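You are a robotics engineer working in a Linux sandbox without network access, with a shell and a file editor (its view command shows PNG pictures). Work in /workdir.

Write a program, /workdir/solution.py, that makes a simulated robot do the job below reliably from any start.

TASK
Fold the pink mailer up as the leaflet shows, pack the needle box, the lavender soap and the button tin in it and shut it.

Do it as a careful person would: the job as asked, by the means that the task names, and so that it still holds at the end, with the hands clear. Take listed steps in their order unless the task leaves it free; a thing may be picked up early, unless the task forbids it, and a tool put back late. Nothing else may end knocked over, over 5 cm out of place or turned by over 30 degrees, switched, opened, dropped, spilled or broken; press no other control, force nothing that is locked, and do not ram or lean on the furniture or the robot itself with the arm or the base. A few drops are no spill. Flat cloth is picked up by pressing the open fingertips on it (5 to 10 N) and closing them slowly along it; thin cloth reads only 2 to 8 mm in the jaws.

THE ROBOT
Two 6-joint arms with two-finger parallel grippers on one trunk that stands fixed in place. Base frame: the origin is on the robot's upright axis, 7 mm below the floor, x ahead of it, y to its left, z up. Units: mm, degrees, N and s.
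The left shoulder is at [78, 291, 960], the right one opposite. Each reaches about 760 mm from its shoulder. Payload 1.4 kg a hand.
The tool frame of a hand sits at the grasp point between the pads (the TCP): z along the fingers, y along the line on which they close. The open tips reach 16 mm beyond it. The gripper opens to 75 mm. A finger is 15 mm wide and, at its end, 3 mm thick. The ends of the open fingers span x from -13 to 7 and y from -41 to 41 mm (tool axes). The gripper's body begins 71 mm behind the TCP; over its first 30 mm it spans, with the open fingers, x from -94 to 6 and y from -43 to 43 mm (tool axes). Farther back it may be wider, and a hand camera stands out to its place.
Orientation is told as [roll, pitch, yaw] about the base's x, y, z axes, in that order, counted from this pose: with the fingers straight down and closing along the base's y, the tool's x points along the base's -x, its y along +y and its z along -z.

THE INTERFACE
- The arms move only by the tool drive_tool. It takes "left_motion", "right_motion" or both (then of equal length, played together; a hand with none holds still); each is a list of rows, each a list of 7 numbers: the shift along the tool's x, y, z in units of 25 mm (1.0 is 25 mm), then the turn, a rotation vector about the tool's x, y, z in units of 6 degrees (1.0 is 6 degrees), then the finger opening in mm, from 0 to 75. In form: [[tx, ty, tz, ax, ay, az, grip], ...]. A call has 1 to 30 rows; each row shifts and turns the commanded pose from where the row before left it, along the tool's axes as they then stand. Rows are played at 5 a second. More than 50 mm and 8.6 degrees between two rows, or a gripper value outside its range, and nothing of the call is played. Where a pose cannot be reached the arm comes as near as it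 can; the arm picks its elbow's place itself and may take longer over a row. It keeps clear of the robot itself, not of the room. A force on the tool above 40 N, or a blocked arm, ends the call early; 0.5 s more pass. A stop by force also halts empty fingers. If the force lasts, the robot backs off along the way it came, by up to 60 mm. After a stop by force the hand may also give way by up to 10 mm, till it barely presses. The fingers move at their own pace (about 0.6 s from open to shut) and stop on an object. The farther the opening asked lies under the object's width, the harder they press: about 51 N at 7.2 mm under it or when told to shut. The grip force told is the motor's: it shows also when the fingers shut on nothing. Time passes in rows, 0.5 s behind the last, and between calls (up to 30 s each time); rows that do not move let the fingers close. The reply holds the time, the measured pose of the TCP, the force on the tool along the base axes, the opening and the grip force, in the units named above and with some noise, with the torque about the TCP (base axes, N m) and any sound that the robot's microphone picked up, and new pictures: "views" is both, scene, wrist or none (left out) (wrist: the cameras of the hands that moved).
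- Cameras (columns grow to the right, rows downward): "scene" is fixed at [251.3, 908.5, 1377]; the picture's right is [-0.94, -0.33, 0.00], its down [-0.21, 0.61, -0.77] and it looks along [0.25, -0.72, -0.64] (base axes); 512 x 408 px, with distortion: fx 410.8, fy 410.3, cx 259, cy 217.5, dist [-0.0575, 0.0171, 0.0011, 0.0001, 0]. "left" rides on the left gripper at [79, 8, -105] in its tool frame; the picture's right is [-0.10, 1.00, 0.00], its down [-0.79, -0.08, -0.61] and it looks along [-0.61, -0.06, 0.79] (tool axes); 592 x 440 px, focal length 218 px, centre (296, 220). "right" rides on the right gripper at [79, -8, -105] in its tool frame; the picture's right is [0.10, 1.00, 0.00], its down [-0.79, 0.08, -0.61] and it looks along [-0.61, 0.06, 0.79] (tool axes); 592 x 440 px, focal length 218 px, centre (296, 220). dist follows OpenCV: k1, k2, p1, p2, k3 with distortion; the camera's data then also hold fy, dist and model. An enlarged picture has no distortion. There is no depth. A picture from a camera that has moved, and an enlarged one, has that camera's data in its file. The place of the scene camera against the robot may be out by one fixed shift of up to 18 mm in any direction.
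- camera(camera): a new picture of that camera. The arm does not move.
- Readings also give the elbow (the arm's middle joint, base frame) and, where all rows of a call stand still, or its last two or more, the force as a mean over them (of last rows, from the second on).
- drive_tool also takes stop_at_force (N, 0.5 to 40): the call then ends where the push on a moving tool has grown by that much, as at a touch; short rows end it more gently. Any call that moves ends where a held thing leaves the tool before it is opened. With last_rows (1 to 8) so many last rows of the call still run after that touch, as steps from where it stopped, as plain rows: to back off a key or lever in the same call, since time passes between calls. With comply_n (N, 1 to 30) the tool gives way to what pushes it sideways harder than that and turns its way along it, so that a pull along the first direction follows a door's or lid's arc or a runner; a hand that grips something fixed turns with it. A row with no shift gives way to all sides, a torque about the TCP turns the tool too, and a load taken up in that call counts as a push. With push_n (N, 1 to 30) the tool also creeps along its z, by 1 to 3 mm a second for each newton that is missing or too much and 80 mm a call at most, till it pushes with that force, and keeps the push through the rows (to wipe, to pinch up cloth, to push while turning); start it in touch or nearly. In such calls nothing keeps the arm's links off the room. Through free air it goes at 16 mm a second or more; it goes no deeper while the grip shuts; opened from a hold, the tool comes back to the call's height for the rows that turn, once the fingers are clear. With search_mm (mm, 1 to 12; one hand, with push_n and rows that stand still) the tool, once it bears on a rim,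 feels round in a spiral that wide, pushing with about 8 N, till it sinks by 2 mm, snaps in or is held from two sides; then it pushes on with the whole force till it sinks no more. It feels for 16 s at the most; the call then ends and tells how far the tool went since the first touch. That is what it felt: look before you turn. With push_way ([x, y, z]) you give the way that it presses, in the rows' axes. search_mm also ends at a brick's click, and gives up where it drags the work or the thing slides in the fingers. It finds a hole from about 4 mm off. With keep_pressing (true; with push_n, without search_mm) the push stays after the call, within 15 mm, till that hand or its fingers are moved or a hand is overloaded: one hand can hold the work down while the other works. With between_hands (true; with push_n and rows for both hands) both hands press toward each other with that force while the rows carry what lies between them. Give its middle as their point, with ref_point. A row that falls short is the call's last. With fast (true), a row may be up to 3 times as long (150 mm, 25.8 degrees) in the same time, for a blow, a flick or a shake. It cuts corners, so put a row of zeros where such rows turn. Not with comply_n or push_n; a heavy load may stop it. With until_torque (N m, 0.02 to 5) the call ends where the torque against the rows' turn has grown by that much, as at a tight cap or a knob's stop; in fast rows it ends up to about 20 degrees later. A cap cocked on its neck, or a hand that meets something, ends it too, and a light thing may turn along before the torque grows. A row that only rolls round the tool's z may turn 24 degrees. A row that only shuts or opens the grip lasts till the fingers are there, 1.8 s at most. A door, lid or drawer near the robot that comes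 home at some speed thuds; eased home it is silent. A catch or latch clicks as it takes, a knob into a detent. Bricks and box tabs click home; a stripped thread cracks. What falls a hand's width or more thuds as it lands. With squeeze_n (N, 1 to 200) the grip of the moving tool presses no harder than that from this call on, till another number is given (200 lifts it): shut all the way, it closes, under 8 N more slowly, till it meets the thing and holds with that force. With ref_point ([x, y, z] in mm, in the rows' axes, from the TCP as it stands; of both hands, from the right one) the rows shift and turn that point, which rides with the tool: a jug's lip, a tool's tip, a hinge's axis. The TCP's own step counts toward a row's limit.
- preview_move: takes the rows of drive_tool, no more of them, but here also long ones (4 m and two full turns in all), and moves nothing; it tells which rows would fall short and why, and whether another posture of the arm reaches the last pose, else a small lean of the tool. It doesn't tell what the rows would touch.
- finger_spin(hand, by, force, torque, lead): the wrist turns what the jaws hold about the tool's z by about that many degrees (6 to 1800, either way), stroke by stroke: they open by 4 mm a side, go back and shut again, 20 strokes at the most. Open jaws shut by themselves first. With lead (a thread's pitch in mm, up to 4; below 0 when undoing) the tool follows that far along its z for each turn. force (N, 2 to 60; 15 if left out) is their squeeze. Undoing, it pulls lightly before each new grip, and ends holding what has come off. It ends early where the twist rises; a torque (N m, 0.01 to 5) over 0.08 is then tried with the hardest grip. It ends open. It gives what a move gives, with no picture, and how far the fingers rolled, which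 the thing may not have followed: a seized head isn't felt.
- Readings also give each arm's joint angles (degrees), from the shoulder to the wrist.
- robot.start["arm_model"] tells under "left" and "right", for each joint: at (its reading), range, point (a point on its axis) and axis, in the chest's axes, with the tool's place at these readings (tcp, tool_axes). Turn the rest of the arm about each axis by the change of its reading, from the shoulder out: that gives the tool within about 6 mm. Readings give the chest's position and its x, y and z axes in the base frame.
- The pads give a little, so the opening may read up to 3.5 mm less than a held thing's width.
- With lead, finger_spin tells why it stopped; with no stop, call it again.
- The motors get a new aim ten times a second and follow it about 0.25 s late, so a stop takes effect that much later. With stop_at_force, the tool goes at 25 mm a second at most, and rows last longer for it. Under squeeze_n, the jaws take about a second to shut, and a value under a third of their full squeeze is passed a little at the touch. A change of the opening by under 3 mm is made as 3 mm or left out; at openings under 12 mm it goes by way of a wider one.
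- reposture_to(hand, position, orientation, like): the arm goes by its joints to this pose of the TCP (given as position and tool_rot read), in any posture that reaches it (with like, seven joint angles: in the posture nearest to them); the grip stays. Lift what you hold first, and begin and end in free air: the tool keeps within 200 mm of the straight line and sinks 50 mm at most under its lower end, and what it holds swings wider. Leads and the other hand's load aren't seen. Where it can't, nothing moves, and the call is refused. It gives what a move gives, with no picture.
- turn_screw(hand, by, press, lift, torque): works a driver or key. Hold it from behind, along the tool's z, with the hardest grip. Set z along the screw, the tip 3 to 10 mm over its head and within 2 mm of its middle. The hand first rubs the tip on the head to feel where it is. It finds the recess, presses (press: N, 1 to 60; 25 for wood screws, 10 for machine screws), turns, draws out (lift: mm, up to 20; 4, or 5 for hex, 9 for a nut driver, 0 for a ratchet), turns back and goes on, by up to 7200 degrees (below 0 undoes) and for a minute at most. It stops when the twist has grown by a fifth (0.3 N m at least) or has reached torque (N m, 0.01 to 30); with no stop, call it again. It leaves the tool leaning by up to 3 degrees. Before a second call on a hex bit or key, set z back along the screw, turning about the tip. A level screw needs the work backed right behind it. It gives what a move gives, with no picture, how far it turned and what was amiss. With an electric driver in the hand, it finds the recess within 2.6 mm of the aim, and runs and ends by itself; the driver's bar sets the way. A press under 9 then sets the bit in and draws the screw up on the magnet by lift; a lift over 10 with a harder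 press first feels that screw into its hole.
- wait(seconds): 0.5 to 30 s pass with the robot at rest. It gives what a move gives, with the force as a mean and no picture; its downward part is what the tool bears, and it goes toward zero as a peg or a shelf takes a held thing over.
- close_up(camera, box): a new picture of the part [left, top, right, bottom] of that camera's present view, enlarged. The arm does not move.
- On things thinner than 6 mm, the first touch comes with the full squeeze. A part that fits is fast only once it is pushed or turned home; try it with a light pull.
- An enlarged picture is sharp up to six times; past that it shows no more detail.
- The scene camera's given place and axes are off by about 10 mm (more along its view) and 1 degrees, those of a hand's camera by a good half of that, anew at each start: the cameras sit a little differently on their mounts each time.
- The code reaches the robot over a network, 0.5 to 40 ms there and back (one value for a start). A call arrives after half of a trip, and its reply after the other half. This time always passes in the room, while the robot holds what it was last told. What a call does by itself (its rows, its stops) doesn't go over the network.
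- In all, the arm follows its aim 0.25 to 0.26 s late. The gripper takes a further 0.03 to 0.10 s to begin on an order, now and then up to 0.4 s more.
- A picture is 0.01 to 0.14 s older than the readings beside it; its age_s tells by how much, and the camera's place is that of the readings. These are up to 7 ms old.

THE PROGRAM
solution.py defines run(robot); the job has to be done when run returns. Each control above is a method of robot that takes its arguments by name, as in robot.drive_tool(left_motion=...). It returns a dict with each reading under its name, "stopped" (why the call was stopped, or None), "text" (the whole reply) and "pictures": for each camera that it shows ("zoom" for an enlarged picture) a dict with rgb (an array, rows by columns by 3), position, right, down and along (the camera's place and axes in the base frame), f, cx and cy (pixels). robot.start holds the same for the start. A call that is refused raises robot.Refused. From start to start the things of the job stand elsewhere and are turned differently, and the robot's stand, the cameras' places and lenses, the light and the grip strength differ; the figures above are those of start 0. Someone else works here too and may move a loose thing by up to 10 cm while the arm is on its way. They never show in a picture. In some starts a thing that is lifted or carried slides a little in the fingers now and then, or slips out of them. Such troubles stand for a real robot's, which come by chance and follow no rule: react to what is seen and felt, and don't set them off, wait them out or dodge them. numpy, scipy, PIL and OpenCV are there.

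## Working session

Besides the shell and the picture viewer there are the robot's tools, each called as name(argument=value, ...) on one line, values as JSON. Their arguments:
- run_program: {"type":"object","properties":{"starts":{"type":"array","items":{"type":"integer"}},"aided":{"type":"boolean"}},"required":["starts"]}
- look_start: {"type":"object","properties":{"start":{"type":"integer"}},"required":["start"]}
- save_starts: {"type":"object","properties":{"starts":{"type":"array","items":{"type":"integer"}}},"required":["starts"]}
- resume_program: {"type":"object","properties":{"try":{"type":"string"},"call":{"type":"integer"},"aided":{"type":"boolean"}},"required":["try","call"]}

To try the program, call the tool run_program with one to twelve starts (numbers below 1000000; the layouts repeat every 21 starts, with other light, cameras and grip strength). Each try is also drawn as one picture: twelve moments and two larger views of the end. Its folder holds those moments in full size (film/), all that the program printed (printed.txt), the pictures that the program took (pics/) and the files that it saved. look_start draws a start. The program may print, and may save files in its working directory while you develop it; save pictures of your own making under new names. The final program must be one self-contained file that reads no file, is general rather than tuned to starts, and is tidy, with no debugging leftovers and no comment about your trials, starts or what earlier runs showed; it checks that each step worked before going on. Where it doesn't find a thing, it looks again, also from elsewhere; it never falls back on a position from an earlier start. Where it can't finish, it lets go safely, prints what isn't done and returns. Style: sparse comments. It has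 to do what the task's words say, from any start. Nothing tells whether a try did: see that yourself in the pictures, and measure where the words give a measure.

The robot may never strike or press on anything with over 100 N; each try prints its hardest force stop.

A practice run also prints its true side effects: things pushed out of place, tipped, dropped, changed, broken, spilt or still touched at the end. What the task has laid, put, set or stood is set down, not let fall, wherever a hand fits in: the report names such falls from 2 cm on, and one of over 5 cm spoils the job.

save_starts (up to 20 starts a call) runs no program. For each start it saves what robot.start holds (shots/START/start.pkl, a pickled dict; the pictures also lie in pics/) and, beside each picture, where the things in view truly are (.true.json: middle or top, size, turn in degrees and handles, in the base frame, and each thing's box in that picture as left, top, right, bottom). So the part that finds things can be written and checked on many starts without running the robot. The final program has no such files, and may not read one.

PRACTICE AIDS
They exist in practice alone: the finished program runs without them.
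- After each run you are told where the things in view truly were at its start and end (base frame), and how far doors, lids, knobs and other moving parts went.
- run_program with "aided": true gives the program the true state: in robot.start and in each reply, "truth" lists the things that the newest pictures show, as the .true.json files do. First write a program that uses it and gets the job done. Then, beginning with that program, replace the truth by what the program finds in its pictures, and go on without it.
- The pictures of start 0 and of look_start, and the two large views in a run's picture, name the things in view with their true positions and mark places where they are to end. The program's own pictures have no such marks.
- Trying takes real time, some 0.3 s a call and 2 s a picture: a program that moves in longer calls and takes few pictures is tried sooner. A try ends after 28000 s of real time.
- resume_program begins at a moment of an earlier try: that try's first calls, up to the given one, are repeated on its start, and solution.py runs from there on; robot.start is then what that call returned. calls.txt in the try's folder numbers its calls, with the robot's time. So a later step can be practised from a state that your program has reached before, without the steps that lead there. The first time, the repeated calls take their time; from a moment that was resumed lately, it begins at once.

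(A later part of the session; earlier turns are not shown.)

View /workdir/v/a.png

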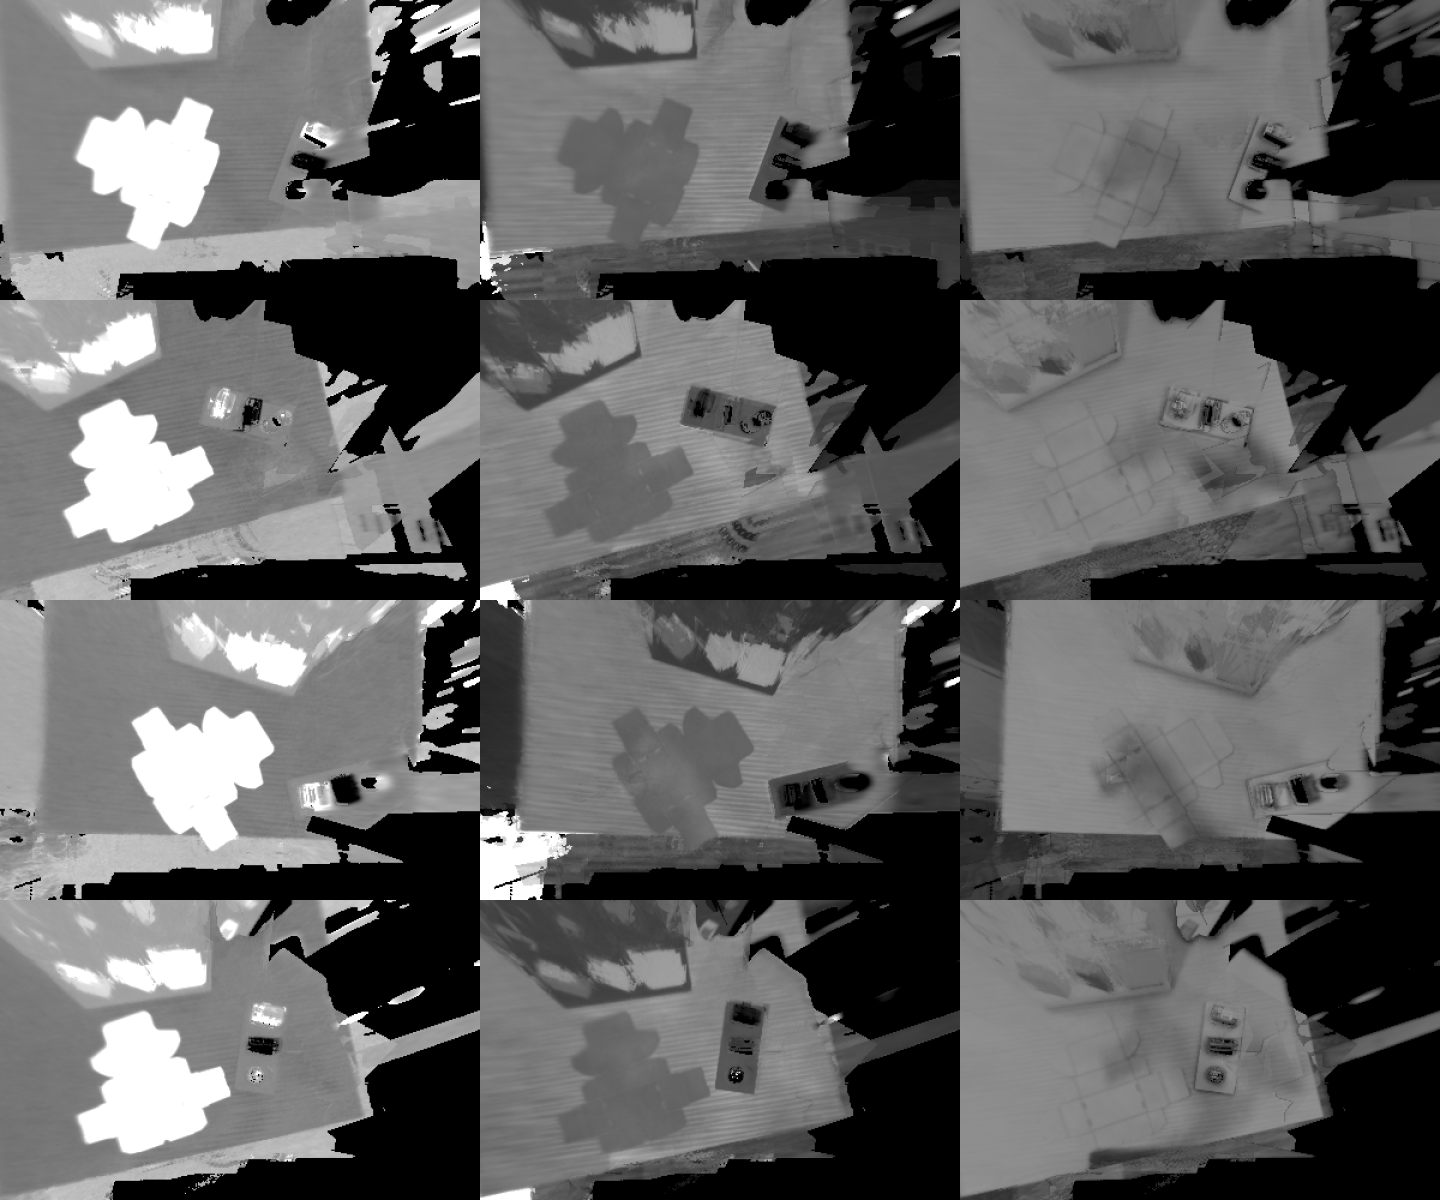

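```bash
cd /workdir && cat > /tmp/t.py <<'EOF'
exec(open('/workdir/exp/off.py').read())
np.set_printoptions(precision=2)
A={k:[] for k in('needle box','lavender soap','button tin')};ims=[]
for n in range(20):
    r=_R();r.start=pickle.load(open(f'/workdir/shots/{n}/start.pkl','rb'));rig=Rig(r);T=truth_of(n)
    v=View(r.start['pictures']['right'],rig,rig.right)
    for k in A:
        if k in T:
            p=v.project(np.array(T[k]['centre']))
            if v.within(p,45) and len(ims)<30:
                x,y=p.astype(int);ims.append(v.rgb[y-45:y+45,x-45:x+45,::-1]);A[k].append(v.tones[y-30:y+30,x-30:x+30].reshape(-1,3))
grid(ims,10,'/workdir/v/b.png',1.6)
H=[]
for k in A:
    t=np.concatenate(A[k]);h=np.histogram2d(t[:,0],t[:,1],160,[[-1.6,1.6],[-1.6,1.6]])[0];h=cv2.resize((np.log1p(h)/np.log1p(h.max())*255).astype(np.uint8),None,fx=3,fy=3,interpolation=0)
    for g in np.arange(-1.5,1.6,.5): i=int((g+1.6)*150);h[i,::3]=h[::3,i]=255 if abs(g)<.01 else 90
    H.append(h)
b=cv2.imread('/workdir/v/b.png');cv2.imwrite('/workdir/v/a.png',np.vstack([b,np.hstack(H)[...,None].repeat(3,2)]))
EOF
python3 -W ignore /tmp/t.py
```

```text
(no output)
```

View /workdir/v/a.png

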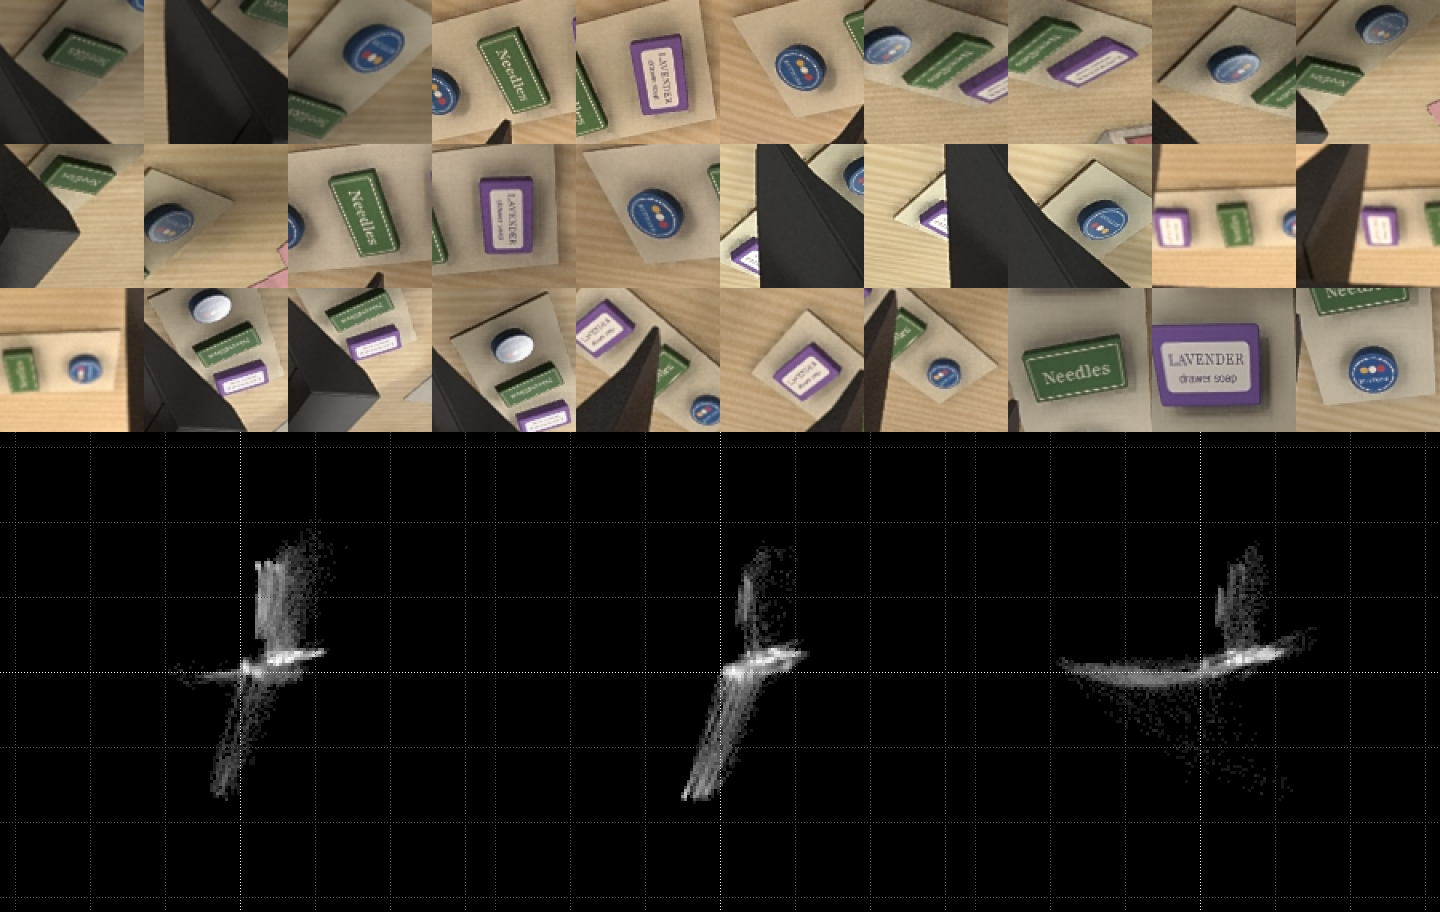

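```bash
cd /workdir/maps; sleep 240; for f in $(ls -tr *.txt | tail -n +14); do cat $f; done; pgrep -f "python3.13 exp/maps.py"
```

```text
raise_side-_ yaw -30..-165 x (340, 380, 420, 460) 101s
 -60 ..0000003e|.200000037|.00000023.|110000003.
   0 ..0000000f|.300000037|600000033.|100000014.
  60 ..00000002|.300000078|600000024.|100000034.
 120 ..20000001|.200000278|600000027.|310000037.
 180 .500000201|.200000278|822000128.|.4332018..
 240 .410000106|.333002288|....7227..|......78..
 300 .....777..|......788.|..........|..........
roll_side-_ yaw -30..-165 x (340, 380, 420, 460) 32s
 -60 ....21124.|...2111126|..51111223|..2111123.
   0 ....21126.|...2111224|..31111223|..21112238
  60 ....21114.|...2111223|..31111234|..22112238
 120 ....21124.|...2111228|..3211223.|.62222223.
 180 ....2123..|...221228.|..5322223.|.8.664234.
 240 ....225...|...66627..|..........|..........
 300 ..........|..........|..........|..........
raise_side-x_ yaw -30..-165 x (340, 380, 420, 460) 72s
 -60 ..00000001|.100000001|8000000003|000000001.
   0 ..00000001|.100000001|5000000003|1000000014
  60 ..00000001|.100000001|4000000012|0000000014
 120 ..00000001|.100000011|4000000012|1000000014
 180 .400000001|.200000012|4000000012|.111000126
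 240 .100000002|.110000012|...3100124|....31116.
 300 ...311114.|....32112.|.......8..|..........
roll_side-x_ yaw -30..-165 x (340, 380, 420, 460) 4s
 -60 ...5112268|..61111112|..21111123|.31111112.
   0 ...511128.|..61111112|..21111123|.311111127
  60 ...511128.|..61111123|..2111112.|.31111112.
 120 ...61113..|..6111112.|..2111112.|.41111123.
 180 ....1113..|..5111123.|..2111123.|.41111133.
 240 ....4113..|..4111.2..|.62111....|.62128....
 300 ....5.....|..424.....|..44......|..88......
raise_side1x_ yaw -30..-165 x (340, 380, 420, 460) 99s
 -60 aaaaaaa...|haaaaaad..|ecaaaaaag.|edaaaaaabh
   0 aaaaaaa...|daaaaaad..|ddaaaaaag.|ebaaaaaabi
  60 daaaaaa...|daaaaaac..|dcaaaaaa..|daaaaaabb.
 120 daaaaaa...|daaaaaae..|daaaaaab..|eaaaaaabb.
 180 caaaaaa...|baaaaaad..|baaaaaaa..|faaaaaabch
 240 caaaaaa...|baaaaaac..|caaaaaaa..|.aaaaaaaag
 300 baaaaba...|baaaaaac..|.aaaaaaai.|.aaaaaaaad
roll_side1x_ yaw -30..-165 x (340, 380, 420, 460) 25s
 -60 ebbbc.....|ccbbbc....|dcbbbbd...|dccbbcc...
   0 gcbbc.....|ccbbbc....|ccbbbbd...|dccbbbc...
  60 ecbbc.....|cbbbbc....|ccbbbbf...|dcbbbbc...
 120 gcbbc.....|cbbbbc....|ccbbbbh...|dcbbbbc...
 180 ecbbc.....|ccbbbc....|dcbbbb....|.cbbcbh...
 240 ebbbc.....|dbbbbh....|.cbbch....|...cc.....
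 300 .bbcc.....|...c......|..........|..........
fold_tuck yaw -30..-165 x (340, 380, 420, 460) 18s
 -60 ...5......|...12..ed.|...12c.cca|23613.bhba
   0 ..5...f...|6.3...c.g.|1551.bffbc|0221.bccaa
  60 .....f....|34..cb....|22.2cb....|171.dbgdcb
 120 7...hg....|6...dg....|7...c.....|6...c..h.g
 180 ....h.....|....f.....|6...f....i|7.....i..h
 240 ..........|........h.|........e.|........h.
 300 ..........|.......i..|........h.|.....h..gi
start_wing1 yaw -30..-165 x (340, 380, 420, 460) 5s
 -60 ......b...|......b...|......bb..|......bbb.
   0 .....bb...|.....bbe..|.....bbb..|.....bbb..
  60 ....gbb...|.....bae..|.....ba...|.....ba...
 120 ....hab...|....bab...|....ba....|....bb....
 180 ....i.....|....bb....|....bc....|....bd....
 240 ....h.....|...bd.....|....c.....|....c.....
 300 ..........|....h.....|..........|..........
fold_wing1 yaw -30..-165 x (340, 380, 420, 460) 3s
 -60 .....c....|.....ce...|.....de...|.....icf..
   0 .....f....|.....df...|.....be...|.....bcf..
  60 ....he....|....dcf...|....dbe...|.....bcf..
 120 ....hc....|....bce...|....bbcf..|....abcf..
 180 ....icf...|...babd...|....aacf..|....aabcg.
 240 ....dbd...|...aaach..|....aabc..|....aabcd.
 300 ....aac...|....aabf..|....aaac..|.....aabd.
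start_wing- yaw -30..-165 x (340, 380, 420, 460) 4s
 -60 ..1.......|.411......|..11......|..11......
   0 ..16......|.411......|.111......|.111......
  60 ..1.......|..1.......|.11.......|111.......
 120 ..........|.7........|.1........|111.......
 180 ..........|.4........|.1........|11........
 240 ..........|..........|7.........|2.........
 300 ..........|..........|..........|5.........
fold_wing- yaw -30..-165 x (340, 380, 420, 460) 3s
 -60 ..........|..523.....|..413.....|.521......
   0 ..........|..53......|..42......|.522......
  60 ...3......|..53......|..43......|.538......
 120 ..3.......|..4.......|.6........|.43.......
 180 .51.......|..1.......|.52.......|.5........
 240 .3........|.1........|.2........|63........
 300 4.........|3.........|4.........|..........
9247
10151
10152
```

```bash
cd /workdir && pkill -f exp/maps.py; mkdir -p bak/081 && cp -r src exp/dbg.py exp/feas.py bak/081/ && cat exp/e35.py exp/e37.py exp/e39.py | head -70; grep -n "prepare\|choose" src/70_job.py | wc -l; python3 - <<'EOF'
import json,glob
print(open(sorted(glob.glob('/workdir/runs/081_start0/*.txt'))[0]).read()[-600:]); print(glob.glob('/workdir/runs/081_start0/*'))
z=glob.glob('/workdir/runs/*/pics/*zoom*.json');print(len(z),open(z[0]).read()[:600] if z else '')
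EOF
```

```text
def run(robot):
    rig,H,m=resume(robot,'061_start9/raise_side1')
    for s in(1,-1):
        if s<0: step(H,'raise_side',s,dry={('outer',s):48,('top',s):3,('inner',s):38},quiet=1)
        step(H,'roll_side',s,dry={('outer',s):90,('top',s):85,('inner',s):95,'back':84});print(rig.clicks)
        if H.mailer['top',s]<70: return
    for a in rig.arms: H.park(a)
    peek(H,'parked');keep(H,'tray')
def run(robot):
    rig,H,m=resume(robot,'068_start9/tray');S=rig.robot
    things=Thing('needle box',(85,45,16),(-55.5,5)),Thing('lavender soap',(75,50,17),(53,5)),Thing('button tin',(51,51,17),(-2.5,0))
    H.planner.boxes=[(vec(750,0,850),vec(90,250,130),np.eye(3))]
    for th,(c,yaw) in zip(things,(((332,-343,746),101),((268,-349,747),92),((457,-325,747),97))):
        th.top=vec(*c)+H.bias+Z*th.size[2]/2+np.cross(Z*np.radians(H.twist),vec(*c)-m.centre);th.yaw=yaw+H.twist
        H.pack(th)
        print([(k,m.local(vec(*S.T[k]['centre'])+H.bias),S.T[k]['yaw'],S.T[k]['tilt']) for k in (t.name for t in things) if k in S.T and S.T[k]['n']>=S.moved])
    peek(H,'packed');keep(H,'packed')
def run(robot):
    rig,H,m=resume(robot,'076_start9/raise_lid');S=rig.robot
    H.planner.boxes=[(vec(750,0,850),vec(90,250,130),np.eye(3))]
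    nt=H.note
    H.note=lambda arm,tag:nt(arm,'.'+tag)
    if DRY:
        g=H.guide
        H.guide=lambda arm,path,*a,**k:(plan_of(H,[p for p in path if 'q' in p]),g(arm,path,*a,**k))
    step(H,'tuck_in',dry={'tuck':112,'lid':58})
    if H.mailer['tuck']>85: step(H,'press_lid')
    if not DRY: robot.wait(seconds=20);peek(H,'later')
12
ive_tool
12 30.6 s camera
13 35.5 s drive_tool
14 35.6 s camera
15 40.6 s drive_tool
16 40.7 s camera
17 45.8 s drive_tool
18 45.8 s camera
19 49.4 s drive_tool
20 49.4 s camera
21 53.3 s drive_tool
22 61.2 s drive_tool
23 62.0 s drive_tool
24 62.0 s camera
25 64.7 s drive_tool
26 64.8 s camera
27 70.7 s drive_tool
28 70.7 s camera
29 75.1 s drive_tool
30 75.1 s camera
31 78.3 s drive_tool
32 78.3 s camera
33 81.2 s drive_tool
34 81.3 s camera
35 85.0 s drive_tool
36 85.0 s camera
37 87.4 s drive_tool
38 87.4 s camera
39 91.0 s drive_tool
40 91.0 s camera
41 96.0 s drive_tool
42 97.5 s camera

['/workdir/runs/081_start0/film', '/workdir/runs/081_start0/calls.txt', '/workdir/runs/081_start0/views.pkl', '/workdir/runs/081_start0/solution.py', '/workdir/runs/081_start0/cal.state', '/workdir/runs/081_start0/printed.txt', '/workdir/runs/081_start0/pics', '/workdir/runs/081_start0/film.png']
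65 {"position": [577.1, -1016.4, 1763.7], "right": [0.9997, 0.0256, 0.0], "down": [0.0176, -0.6876, -0.7259], "along": [-0.0186, 0.7256, -0.6878], "f": 1544.0, "cx": 409.7, "cy": 247.6, "age_s": 0.026}
```

```bash
cd /workdir && python3 - <<'EOF'
import re
def sub(path,a,b):
    s=open(path).read();assert s.count(a)==1,(path,a,s.count(a));open(path,'w').write(s.replace(a,b))
s=open('src/30_model.py').read()
s=s[:s.index('class Thing:')]+'''class Thing:
    """One of the things to pack: its size, its place in the mailer, its colour and where it was last seen."""

    def __init__(self, name, size, slot, colour):
        self.name, self.size, self.slot, self.colour = name, vec(*size), slot, colour
        self.round = size[0] == size[1]
        self.middle, self.yaw = None, 0.0
        rim = [heading(angle) for angle in range(0, 360, 15)] if self.round else [X + Y, X - Y, Y - X, -X - Y]
        self.corners = np.vstack([rim + Z, rim - Z]) * self.size / 2

    @property
    def axes(self):
        return turn(Z * self.yaw)


def things_to_pack():
    def green(pink, warm, bright):
        return (pink < -0.38) & (warm > -0.15) & (bright > 3.1)

    def purple(pink, warm, bright):
        return (pink > 0.3) & (pink - 1.5 * warm > 0.32) & (bright > 3.5)

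    def blue(pink, warm, bright):
        return (warm < -0.18) & (abs(pink) < 0.25) & (bright - warm > 3.7)

    return [Thing('needle box', (85, 45, 16), (-55.5, 5), green), Thing('lavender soap', (75, 50, 17), (53, 5), purple),
            Thing('button tin', (51, 51, 17), (-2.5, 0), blue)]

'''
open('src/30_model.py','w').write(s)
open('src/42_table.py','w').write('''
# ---------------------------------------------------------------- the table and the things on it

CELL, BOARD = 4, 8.0
COMPASS = np.array([heading(angle)[:2] for angle in range(0, 360, 15)]).T


def box_distance(points, middle, half, axes=np.eye(3)):
    return np.linalg.norm(np.maximum(abs((points - middle) @ axes) - half, 0), axis=-1)


def cells(points):
    return tuple(np.moveaxis(np.clip((points[..., :2] + [0, 750]) / CELL + 0.5, 0, [249, 399]).astype(int), -1, 0))


class Table:
    """The table top: where it ends, where the low board lies on it and where anything tall stands."""

    def __init__(self, views, blank, things):
        self.height, self.things = blank.table, things
        grid, shades = table_grid(self.height, CELL), []
        for view in views:
            pixels = view.project(grid)
            tones, clear = view.sample(pixels), view.clear(pixels)
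            if (clear & is_wood(tones)).sum() > 2000:
                tones -= np.median(tones[clear & is_wood(tones)], 0)
                shades.append(np.ma.array(tones[..., :2], mask=np.dstack([~clear | (tones[..., 2] < -0.7)] * 2)))
        pink, warm = np.moveaxis(cv2.medianBlur(np.ma.median(np.ma.stack(shades), 0).filled(1), 5), 2, 0)
        bare = (abs(pink) < 0.06) & (warm > -0.07) | (blank.distance(grid) < 12)
        labels = ndimage.label(ndimage.binary_opening(ndimage.binary_closing(bare, iterations=2), iterations=2))[0]
        bare = labels == labels[cells(blank.centre)]
        hull = cv2.convexHull(cv2.findNonZero(bare.astype(np.uint8)))
        top = cv2.fillConvexPoly(np.zeros(bare.shape, np.uint8), hull, 1) > 0
        near = np.zeros_like(top)
        for thing in things:
            find_thing(thing, views, grid[top] + (BOARD + 12) * Z)
            if thing.middle is not None:
                near |= np.linalg.norm(grid - thing.middle, axis=2) < 115
        taken = ndimage.binary_opening(~bare & (top | (grid[..., 0] > 620)), iterations=8)
        labels = ndimage.label(taken & ~near)[0]
        self.inland, self.low, self.tall = (CELL * ndimage.distance_transform_edt(free) for free in (
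            top, ~(taken & near), ~(taken & ~near & (np.bincount(labels.ravel())[labels] > 300))))

    def room(self, points):
        """How far points are from everything on the table but the mailer."""
        index = cells(points)
        gaps = np.hypot(self.low[index], np.maximum(points[..., 2] - self.height - BOARD, 0))
        for thing in self.things:
            if thing.middle is not None:
                gaps = np.minimum(gaps, box_distance(points, thing.middle, thing.size / 2, thing.axes))
        return np.minimum(gaps, self.tall[index])

    def lack(self, mailer, poses):
        """By how many mm the mailer would lack room, or a stand for its floor, in each of some poses."""
        def placed(points):
            return points @ np.swapaxes(spin(Z, poses[..., 2]), -1, -2) + poses[..., None, :] * [1, 1, 0]

        turns, shifts = (each[EDGE_PANEL[::5]] for each in mailer.moved(0, 0, 0).placements())
        outline = shifts + np.einsum('nij,nj->ni', turns, EDGE_POINT[::5])
        feet = np.array([(u, v, 0) for u in (-80, 80) for v in (-50, 50)])
        return np.maximum(15 - self.room(placed(outline)).min(-1), 20 - self.inland[cells(placed(feet))].min(-1))


def find_thing(thing, views, spots):
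    """Search some spots for a thing's colour, and then for its outline."""
    votes = np.zeros((250, 400))
    for view in views:
        pixels = view.project(spots)
        seen = view.within(pixels)
        columns, rows = pixels[seen].round().astype(int).T
        votes[cells(spots[seen])] += thing.colour(*view.tones[rows, columns].T)
    thing.middle = spots[ndimage.gaussian_filter(votes, 5)[cells(spots)].argmax()] - 4 * Z
    if not locate(thing, views, 40):
        thing.middle = None


def outline_of(thing, view, within):
    """How far the patch of a thing's colour near its last place reaches in each direction of a picture."""
    mask = cv2.morphologyEx(thing.colour(*np.moveaxis(view.tones, 2, 0)).astype(np.uint8), cv2.MORPH_CLOSE, np.ones((5, 5)))
    best = 0.45, None
    for contour in cv2.findContours(mask, cv2.RETR_EXTERNAL, cv2.CHAIN_APPROX_SIMPLE)[0]:
        pixels = cv2.convexHull(contour)[:, 0]
        ground = view.ground(pixels, thing.middle[2])
        share = cv2.contourArea(ground[:, :2].astype(np.float32)) / thing.size[:2].prod()
        if best[0] < share < 2.2 and np.linalg.norm(ground.mean(0) - thing.middle) < within and view.within(pixels).all():
            best = share, (pixels @ COMPASS).max(0) + 0.3
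    return best[1]


def locate(thing, views, within):
    """Fit a thing's place to the pictures that show it whole and near its last place; returns whether any did."""
    def fit(outlines, spread):
        def errors(values):
            corners = values[:3] + thing.corners @ turn(Z * values[3]).T
            return np.concatenate([(view.project(corners) @ COMPASS).max(0) - reach for view, reach in outlines])

        view, reach = outlines[0]
        fits = [np.r_[view.ground(COMPASS @ reach / 12, thing.middle[2]), yaw] for yaw in range(0, 180, 15)]
        values = prior = min(fits, key=lambda each: abs(errors(each)).sum())
        for _ in range(4):
            values = improve(errors, values, prior, vec(30, 30, spread, 0 if thing.round else 30), 1.0)[0]
        return values, np.std(errors(values)) * np.linalg.norm(values[:3] - view.eye) / view.f[0]

    outlines = [(view, outline_of(thing, view, within)) for view in views]
    outlines = [each for each in outlines if each[1] is not None and fit([each], 0)[1] < 2.2]
    if outlines:
        values = fit(outlines, 1.5)[0]
        thing.middle, thing.yaw = values[:3], values[3]
    return bool(outlines)

''')
sub('src/45_plan.py','''def box_distance(points, middle, half, axes=np.eye(3)):
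    return np.linalg.norm(np.maximum(abs((points - middle) @ axes) - half, 0), axis=-1)


''','')
sub('src/45_plan.py',"        self.boxes = []\n","")
sub('src/45_plan.py',"        gaps = points[..., 2] - self.table + 2\n","        gaps = np.minimum(points[..., 2] - self.table.height + 2, self.table.room(points))\n")
sub('src/45_plan.py','''        for box in self.boxes:
            gaps = np.minimum(gaps, box_distance(points, *box))
''','')
sub('src/45_plan.py',"at[2] - self.table, 6","at[2] - self.table.height, 6")
sub('src/45_plan.py',"            at, axes, q, cost = (values[slack > 3.5] for values in (at, axes, q, cost))\n",
"""            borne = (at[:, 2] > self.table.height + 5) | (self.table.inland[cells(at)] > 15)
            at, axes, q, cost = (values[borne & (slack > 3.5)] for values in (at, axes, q, cost))
""")
s=open('src/50_survey.py').read()
s=s[:s.index('def lookouts')]+'''def lookouts(arm, target, count):
    """Postures, as unlike as can be, from which the hand's camera looks down on a target."""
    swing = np.clip(bearing(target - SHOULDER[arm.side]), -45, 45)
    q = np.random.default_rng(0).uniform([swing - 45, -10, 40, 0, -40, -95], [swing + 45, 60, 125, 82, 40, 95], (30000, 6))
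    tip, axes, joints = chain(arm.side, q)
    eye, gaze = tip + axes @ EYE, axes @ GAZE
    safe = ((gaze[:, 2] < -0.6) & (abs(tip[:, 2] - target[2] - 215) < 85) & (eye[:, 2] - target[2] > 200)
            & (abs(np.stack([tip, eye])[..., 0] - 385) < 155).all(0) & (joints[4][0][:, 0] < 540)
            & (tip[:, 1] * np.sign(SHOULDER[arm.side][1]) > -120))
    miss = np.linalg.norm(eye + gaze * (target[2] - eye[:, 2:]) / gaze[:, 2:] - target, axis=1)[safe]
    found = q[safe][np.argsort(np.maximum(miss, 90), kind='stable')[:120]]
    chosen = [found[0]]
    while len(chosen) < count:
        gaps = np.linalg.norm((found[:, None] - chosen) * [1.5, 1.5, 1, 1, 1, 0.5], axis=2)
        chosen.append(found[gaps.min(1).argmax()])
    return sorted(chosen, key=lambda each: each[5])


def tour(rig, arm, postures):
    """Take a picture from each of some postures, learning on the way how the joints lag."""
    views, ways, errors = [], [], []
    for q in postures:
        rig.move(arm, *by_joints(arm, q), dict(rows=2))
        ways.append(arm.way)
        errors.append(arm.joints_for(*arm.aim)[0] - arm.q)
        views.append(rig.view(arm))
    arm.lag += (np.array(ways) * errors).sum(0) / (len(ways) + 3)
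    arm.sag += np.sum(errors, 0) / (len(ways) + 5)
    rig.move(arm, *by_joints(arm, PARKED[arm.side]))
    return views


def survey(rig, blank, things, count):
    """Calibrate both arms and all cameras on the flat blank, and chart the table round it."""
    views = [rig.view()]
    for arm in rig.arms:
        views += tour(rig, arm, lookouts(arm, blank.at(0, 60, 0), count))
    postures = [arm.joints_for(*arm.aim)[0] for arm in rig.arms]
    print('   calibrate', calibrate(rig, views, blank))  # DEBUG
    for arm, q in zip(rig.arms, postures):
        arm.aim = chain(arm.side, q + arm.offsets)[:2]
    Table(views, blank, things)
    known = [thing.middle[:2] for thing in things if thing.middle is not None]
    for x, y in [np.mean(known or [(450, -250)], 0), (500, -50), (400, -450), (450, 450)]:
        arm = rig.left if y > 200 else rig.right
        views += tour(rig, arm, lookouts(arm, vec(x, y, blank.table), 3))
        table = Table(views, blank, things)
        if all(thing.middle is not None for thing in things):
            table.views = views  # DEBUG
            return table
    raise Trouble('not all three things are to be seen')

'''
s=s.replace("USUAL_TABLE = 742.0\n","USUAL_TABLE = 742.0\nEYE, GAZE = vec(81, 0, -121), vec(-0.4, 0, 0.92)\n")
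open('src/50_survey.py','w').write(s)
EOF
./build.sh && cat > exp/tv.py <<'EOF'
exec(open('/workdir/exp/off.py').read())
import sys
def table_pic(t,m,more=()):
    im=np.zeros((250,400,3),np.uint8);im[t.inland>0]=(120,170,200);im[t.low==0]=(230,240,240);im[t.tall==0]=(60,60,160);im=cv2.resize(im[::-1,::-1].copy(),None,fx=1,fy=1)
    P=lambda p:np.stack([399-(p[...,1]+750)/4,249-p[...,0]/4],-1).round().astype(np.int32)
    for k,mm in enumerate((m,*more)):
        for (ax,sh),n in zip(zip(*mm.placements()),NAMES): cv2.polylines(im,[P(sh+PANELS[n][3]@ax[:,:2].T)],True,[(200,0,200),(255,0,0),(0,120,0),(0,0,0)][k%4],1)
    for th,c in zip(t.things,((0,150,0),(150,0,150),(200,50,0))):
        if th.middle is not None: cv2.fillConvexPoly(im,cv2.convexHull(P(th.middle+th.corners@th.axes.T)),c)
    return im
if __name__=='__main__':
    ims=[]
    for s in(0,2,4,14):
        rig,more,d=offline(81,start=s);V=load_views(rig,d+'/views.pkl');m=Mailer(more['m']);th=things_to_pack();t0=time.time();t=Table(V,m,th);T=truth_of(s)
        print(s,round(time.time()-t0,1),more['bias'],[(x.middle if x.middle is None or x.name not in T else (x.middle-T[x.name]['centre'],round((x.yaw-T[x.name]['yaw']+90)%180-90))) for x in th]);ims.append(table_pic(t,m))
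    grid(ims,2,scale=1.3)
EOF
python3 exp/tv.py
```

```text
0 0.8 [-4.7  7.   0.4] [None, None, None]
2 0.6 [-2.8  5.1  2.2] [(array([8.4, 7. , 1.6]), -9), None, (array([-1.7,  8. ,  1.6]), 14)]
4 0.8 [-0.1  2.1  0.9] [None, None, None]
14 0.8 [-18.2   6.7   0. ] [None, None, (array([-14.6,   5.6,   0.4]), 8)]
```

View /workdir/v/a.png

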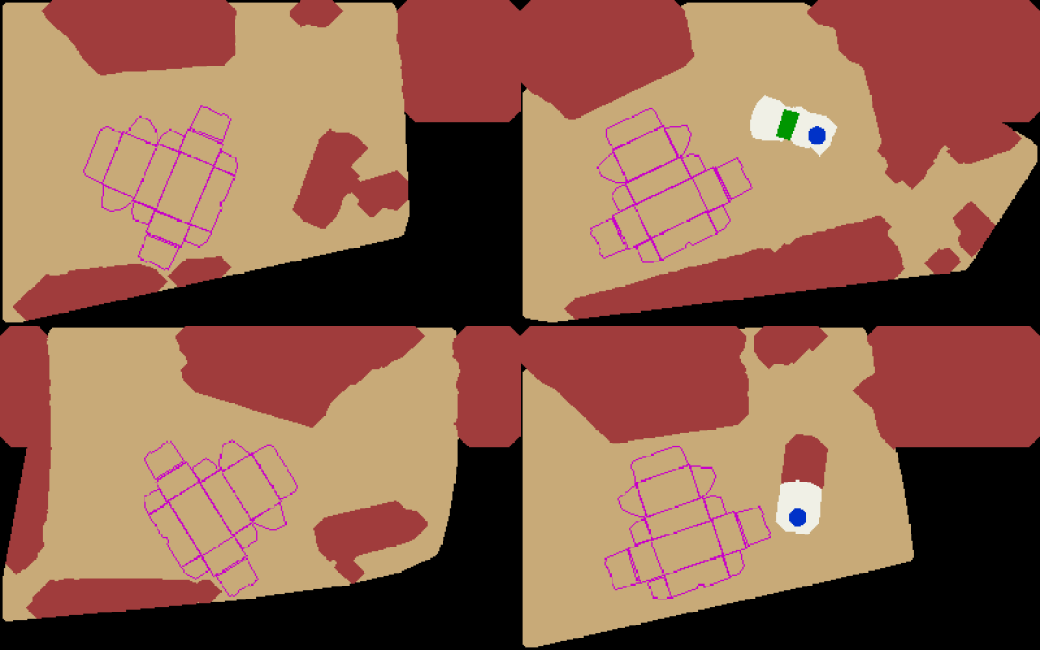

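```bash
cd /workdir && cat > exp/ed.py <<'EOF'
def sub(path,a,b):
    s=open(path).read();assert s.count(a)==1,(path,a,s.count(a));open(path,'w').write(s.replace(a,b))
def between(path,a,b,new):
    s=open(path).read();i=s.index(a);j=s.index(b,i) if b else len(s);open(path,'w').write(s[:i]+new+s[j:])
EOF
python3 - <<'EOF'
exec(open('exp/ed.py').read())
between('src/42_table.py',"        pink, warm = np.moveaxis","    def room",'''        pink, warm = np.moveaxis(cv2.medianBlur(np.ma.median(np.ma.stack(shades), 0).filled(1), 5), 2, 0)
        wood, covered = (abs(pink) < 0.06) & (abs(warm - 0.05) < 0.12), blank.distance(grid) < 12
        middle = (grid[..., 0] < 480) & (abs(grid[..., 1] - 150) < 400) & ~covered
        self.inland = inland_of(grid[middle], wood[middle])
        top = self.inland(grid) > 12
        near = np.zeros_like(top)
        for thing in things:
            thing.middle = brightest_spot(thing, views, grid[top & (grid[..., 0] < 800)] + (BOARD + 9) * Z)
            near |= np.linalg.norm(grid - thing.middle, axis=2) < 125
        taken = ndimage.binary_opening(top & ~wood & ~covered, iterations=4)
        self.low, self.tall = (CELL * ndimage.distance_transform_edt(~chart) - 2 for chart in (
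            taken, ndimage.binary_opening(taken & ~near & (grid[..., 0] > 600), iterations=4)))

''')
sub('src/42_table.py',"self.inland[cells(placed(feet))]","self.inland(placed(feet))")
sub('src/45_plan.py',"self.table.inland[cells(at)]","self.table.inland(at)")
between('src/42_table.py',"def find_thing","def outline_of",'''def inland_of(spots, wood):
    """Fit the table's front edge; returns a function that tells how far behind it points are."""
    lines = []
    for way in map(heading, range(-35, 36)):
        counts, marks = np.histogram(spots @ way, 200, (-200, 600), weights=2.0 * wood - 1)
        lines += zip(np.cumsum(counts), marks[1:], itertools.repeat(way))
    _, offset, inward = min(lines, key=lambda line: line[0])
    return lambda points: points @ inward - offset


def brightest_spot(thing, views, spots):
    """Of some spots, the one round which a thing's colour is seen the most."""
    votes = np.zeros((250, 400))
    for view in views:
        pixels = view.project(spots)
        seen = view.within(pixels)
        columns, rows = pixels[seen].round().astype(int).T
        votes[cells(spots[seen])] += thing.colour(*view.tones[rows, columns].T)
    return spots[ndimage.gaussian_filter(votes, 5)[cells(spots)].argmax()]


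''')
between('src/50_survey.py',"    known = [","    raise Trouble",'''    for x, y in np.median([thing.middle[:2] for thing in things], 0), (500, -100), (400, -400), (450, 450):
        arm = rig.left if y > 200 else rig.right
        views += tour(rig, arm, lookouts(arm, vec(x, y, blank.table), 3))
        table = Table(views, blank, things)
        if all([locate(thing, views[2 * count + 1:], 40) for thing in things]):
            table.views = views  # DEBUG
            return table
''')
sub('exp/tv.py',"im[t.inland>0]","im[t.inland(table_grid(0,4))>0]")
sub('exp/tv.py',"im[t.low==0]=(230,240,240);im[t.tall==0]","im[t.low<=0]=(230,240,240);im[t.tall<=0]")
EOF
./build.sh && python3 exp/tv.py
```

```text
0 0.7 [-4.7  7.   0.4] [(array([ 4., 30.,  1.]), -73), (array([-8., 40.,  1.]), -64), (array([-7., 20.,  1.]), -69)]
2 0.5 [-2.8  5.1  2.2] [(array([2. , 8. , 2.8]), 10), (array([-20. ,  11. ,   2.8]), 19), (array([5. , 4. , 2.8]), 14)]
4 0.7 [-0.1  2.1  0.9] [(array([17. , 18. ,  2.5]), -16), (array([14. , 21. ,  1.5]), -7), (array([ 9. , 23. ,  1.5]), -12)]
14 0.8 [-18.2   6.7   0. ] [(array([-15. ,  24. ,   0.6]), -86), (array([-25. ,  25. ,   0.6]), -77), (array([-17. ,  10. ,   0.6]), -82)]
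```

View /workdir/v/a.png

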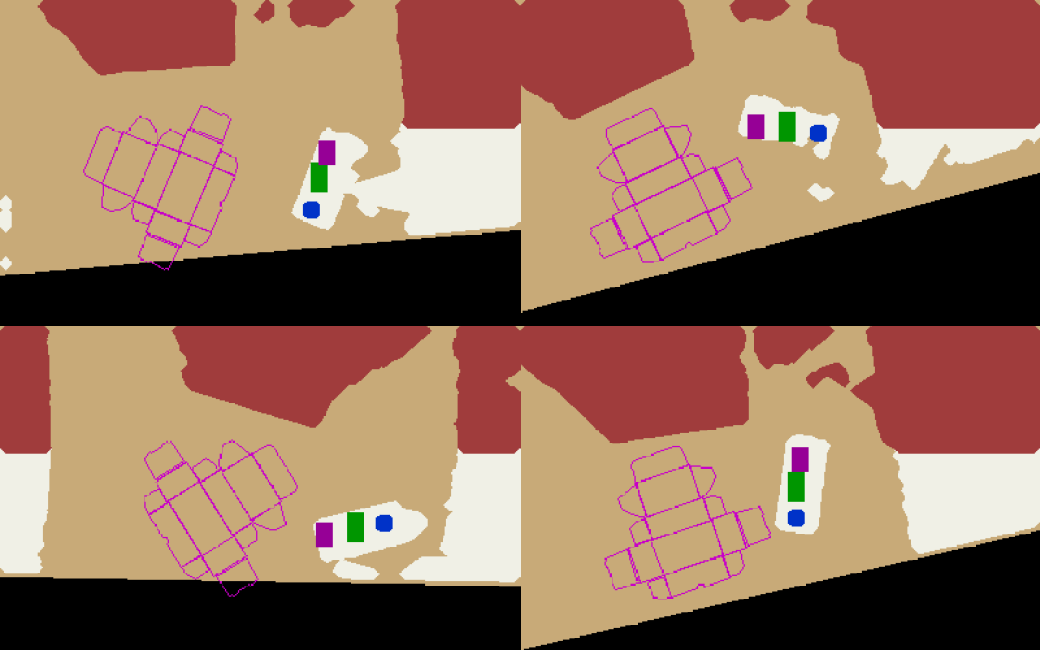

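```bash
cd /workdir && python3 - <<'EOF'
exec(open('exp/ed.py').read())
sub('src/40_vision.py',"        self.postures = {each: each.q.copy() for each in rig.arms}\n","        self.postures = {each: each.q.copy() for each in rig.arms}\n        self.widths = [each.width for each in rig.arms]\n")
between('src/40_vision.py',"    def clear(self","def is_pink",'''    @functools.cached_property
    def robot(self):
        """Where the robot's own parts are in the picture."""
        mask = np.zeros(self.rgb.shape[:2], np.uint8)
        for (arm, q), width in zip(self.postures.items(), self.widths):
            own = arm is self.arm
            rims = (balls(arm.side, q + arm.offsets, width)[:, None]
                    + (BALL_RADIUS[:, None, None] + (2 if own else 9)) * (self.axes[:, :2] @ COMPASS[:, ::3]).T)
            for part in np.split(rims, BALL_GROUPS)[:3 if own else None]:
                part = part[(part - self.eye) @ self.axes[:, 2] > 15]
                if len(part):
                    cv2.fillConvexPoly(mask, cv2.convexHull(self.project(part).astype(np.int32)), 1)
        return mask

    def clear(self, pixels):
        """Which pixels lie in the picture and are not covered by the robot."""
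        columns, rows = np.moveaxis(np.clip(pixels + 0.5, 0, self.size - 1).astype(int), -1, 0)
        return self.within(pixels) & (self.robot[rows, columns] == 0)


''')
sub('src/10_base.py',"import contextlib\n","import contextlib\nimport functools\n")
sub('src/45_plan.py',"BULKY, COARSE =","BALL_GROUPS = [24, 48, 62, 66, 68, 74]  # finger, finger, palm, camera, wrist, forearm, upper arm\nBULKY, COARSE =")
sub('exp/dbg.py',"if k not in('rig','tones')}","if k not in('rig','tones','robot')}")
EOF
./build.sh && cat > /tmp/t.py <<'EOF'
exec(open('/workdir/exp/off.py').read())
print(len(HAND),len(BALL_RADIUS))
rig,more,d=offline(81,start=2);V=load_views(rig,d+'/views.pkl');ims=[]
for v in V[0],V[2],V[6],V[11]:
    im=v.rgb[...,::-1].copy();cv2.drawContours(im,cv2.findContours(v.robot,1,1)[0],-1,(0,255,0),1);ims.append(im)
grid(ims,2)
EOF
python3 /tmp/t.py
```

```text
66 78
```

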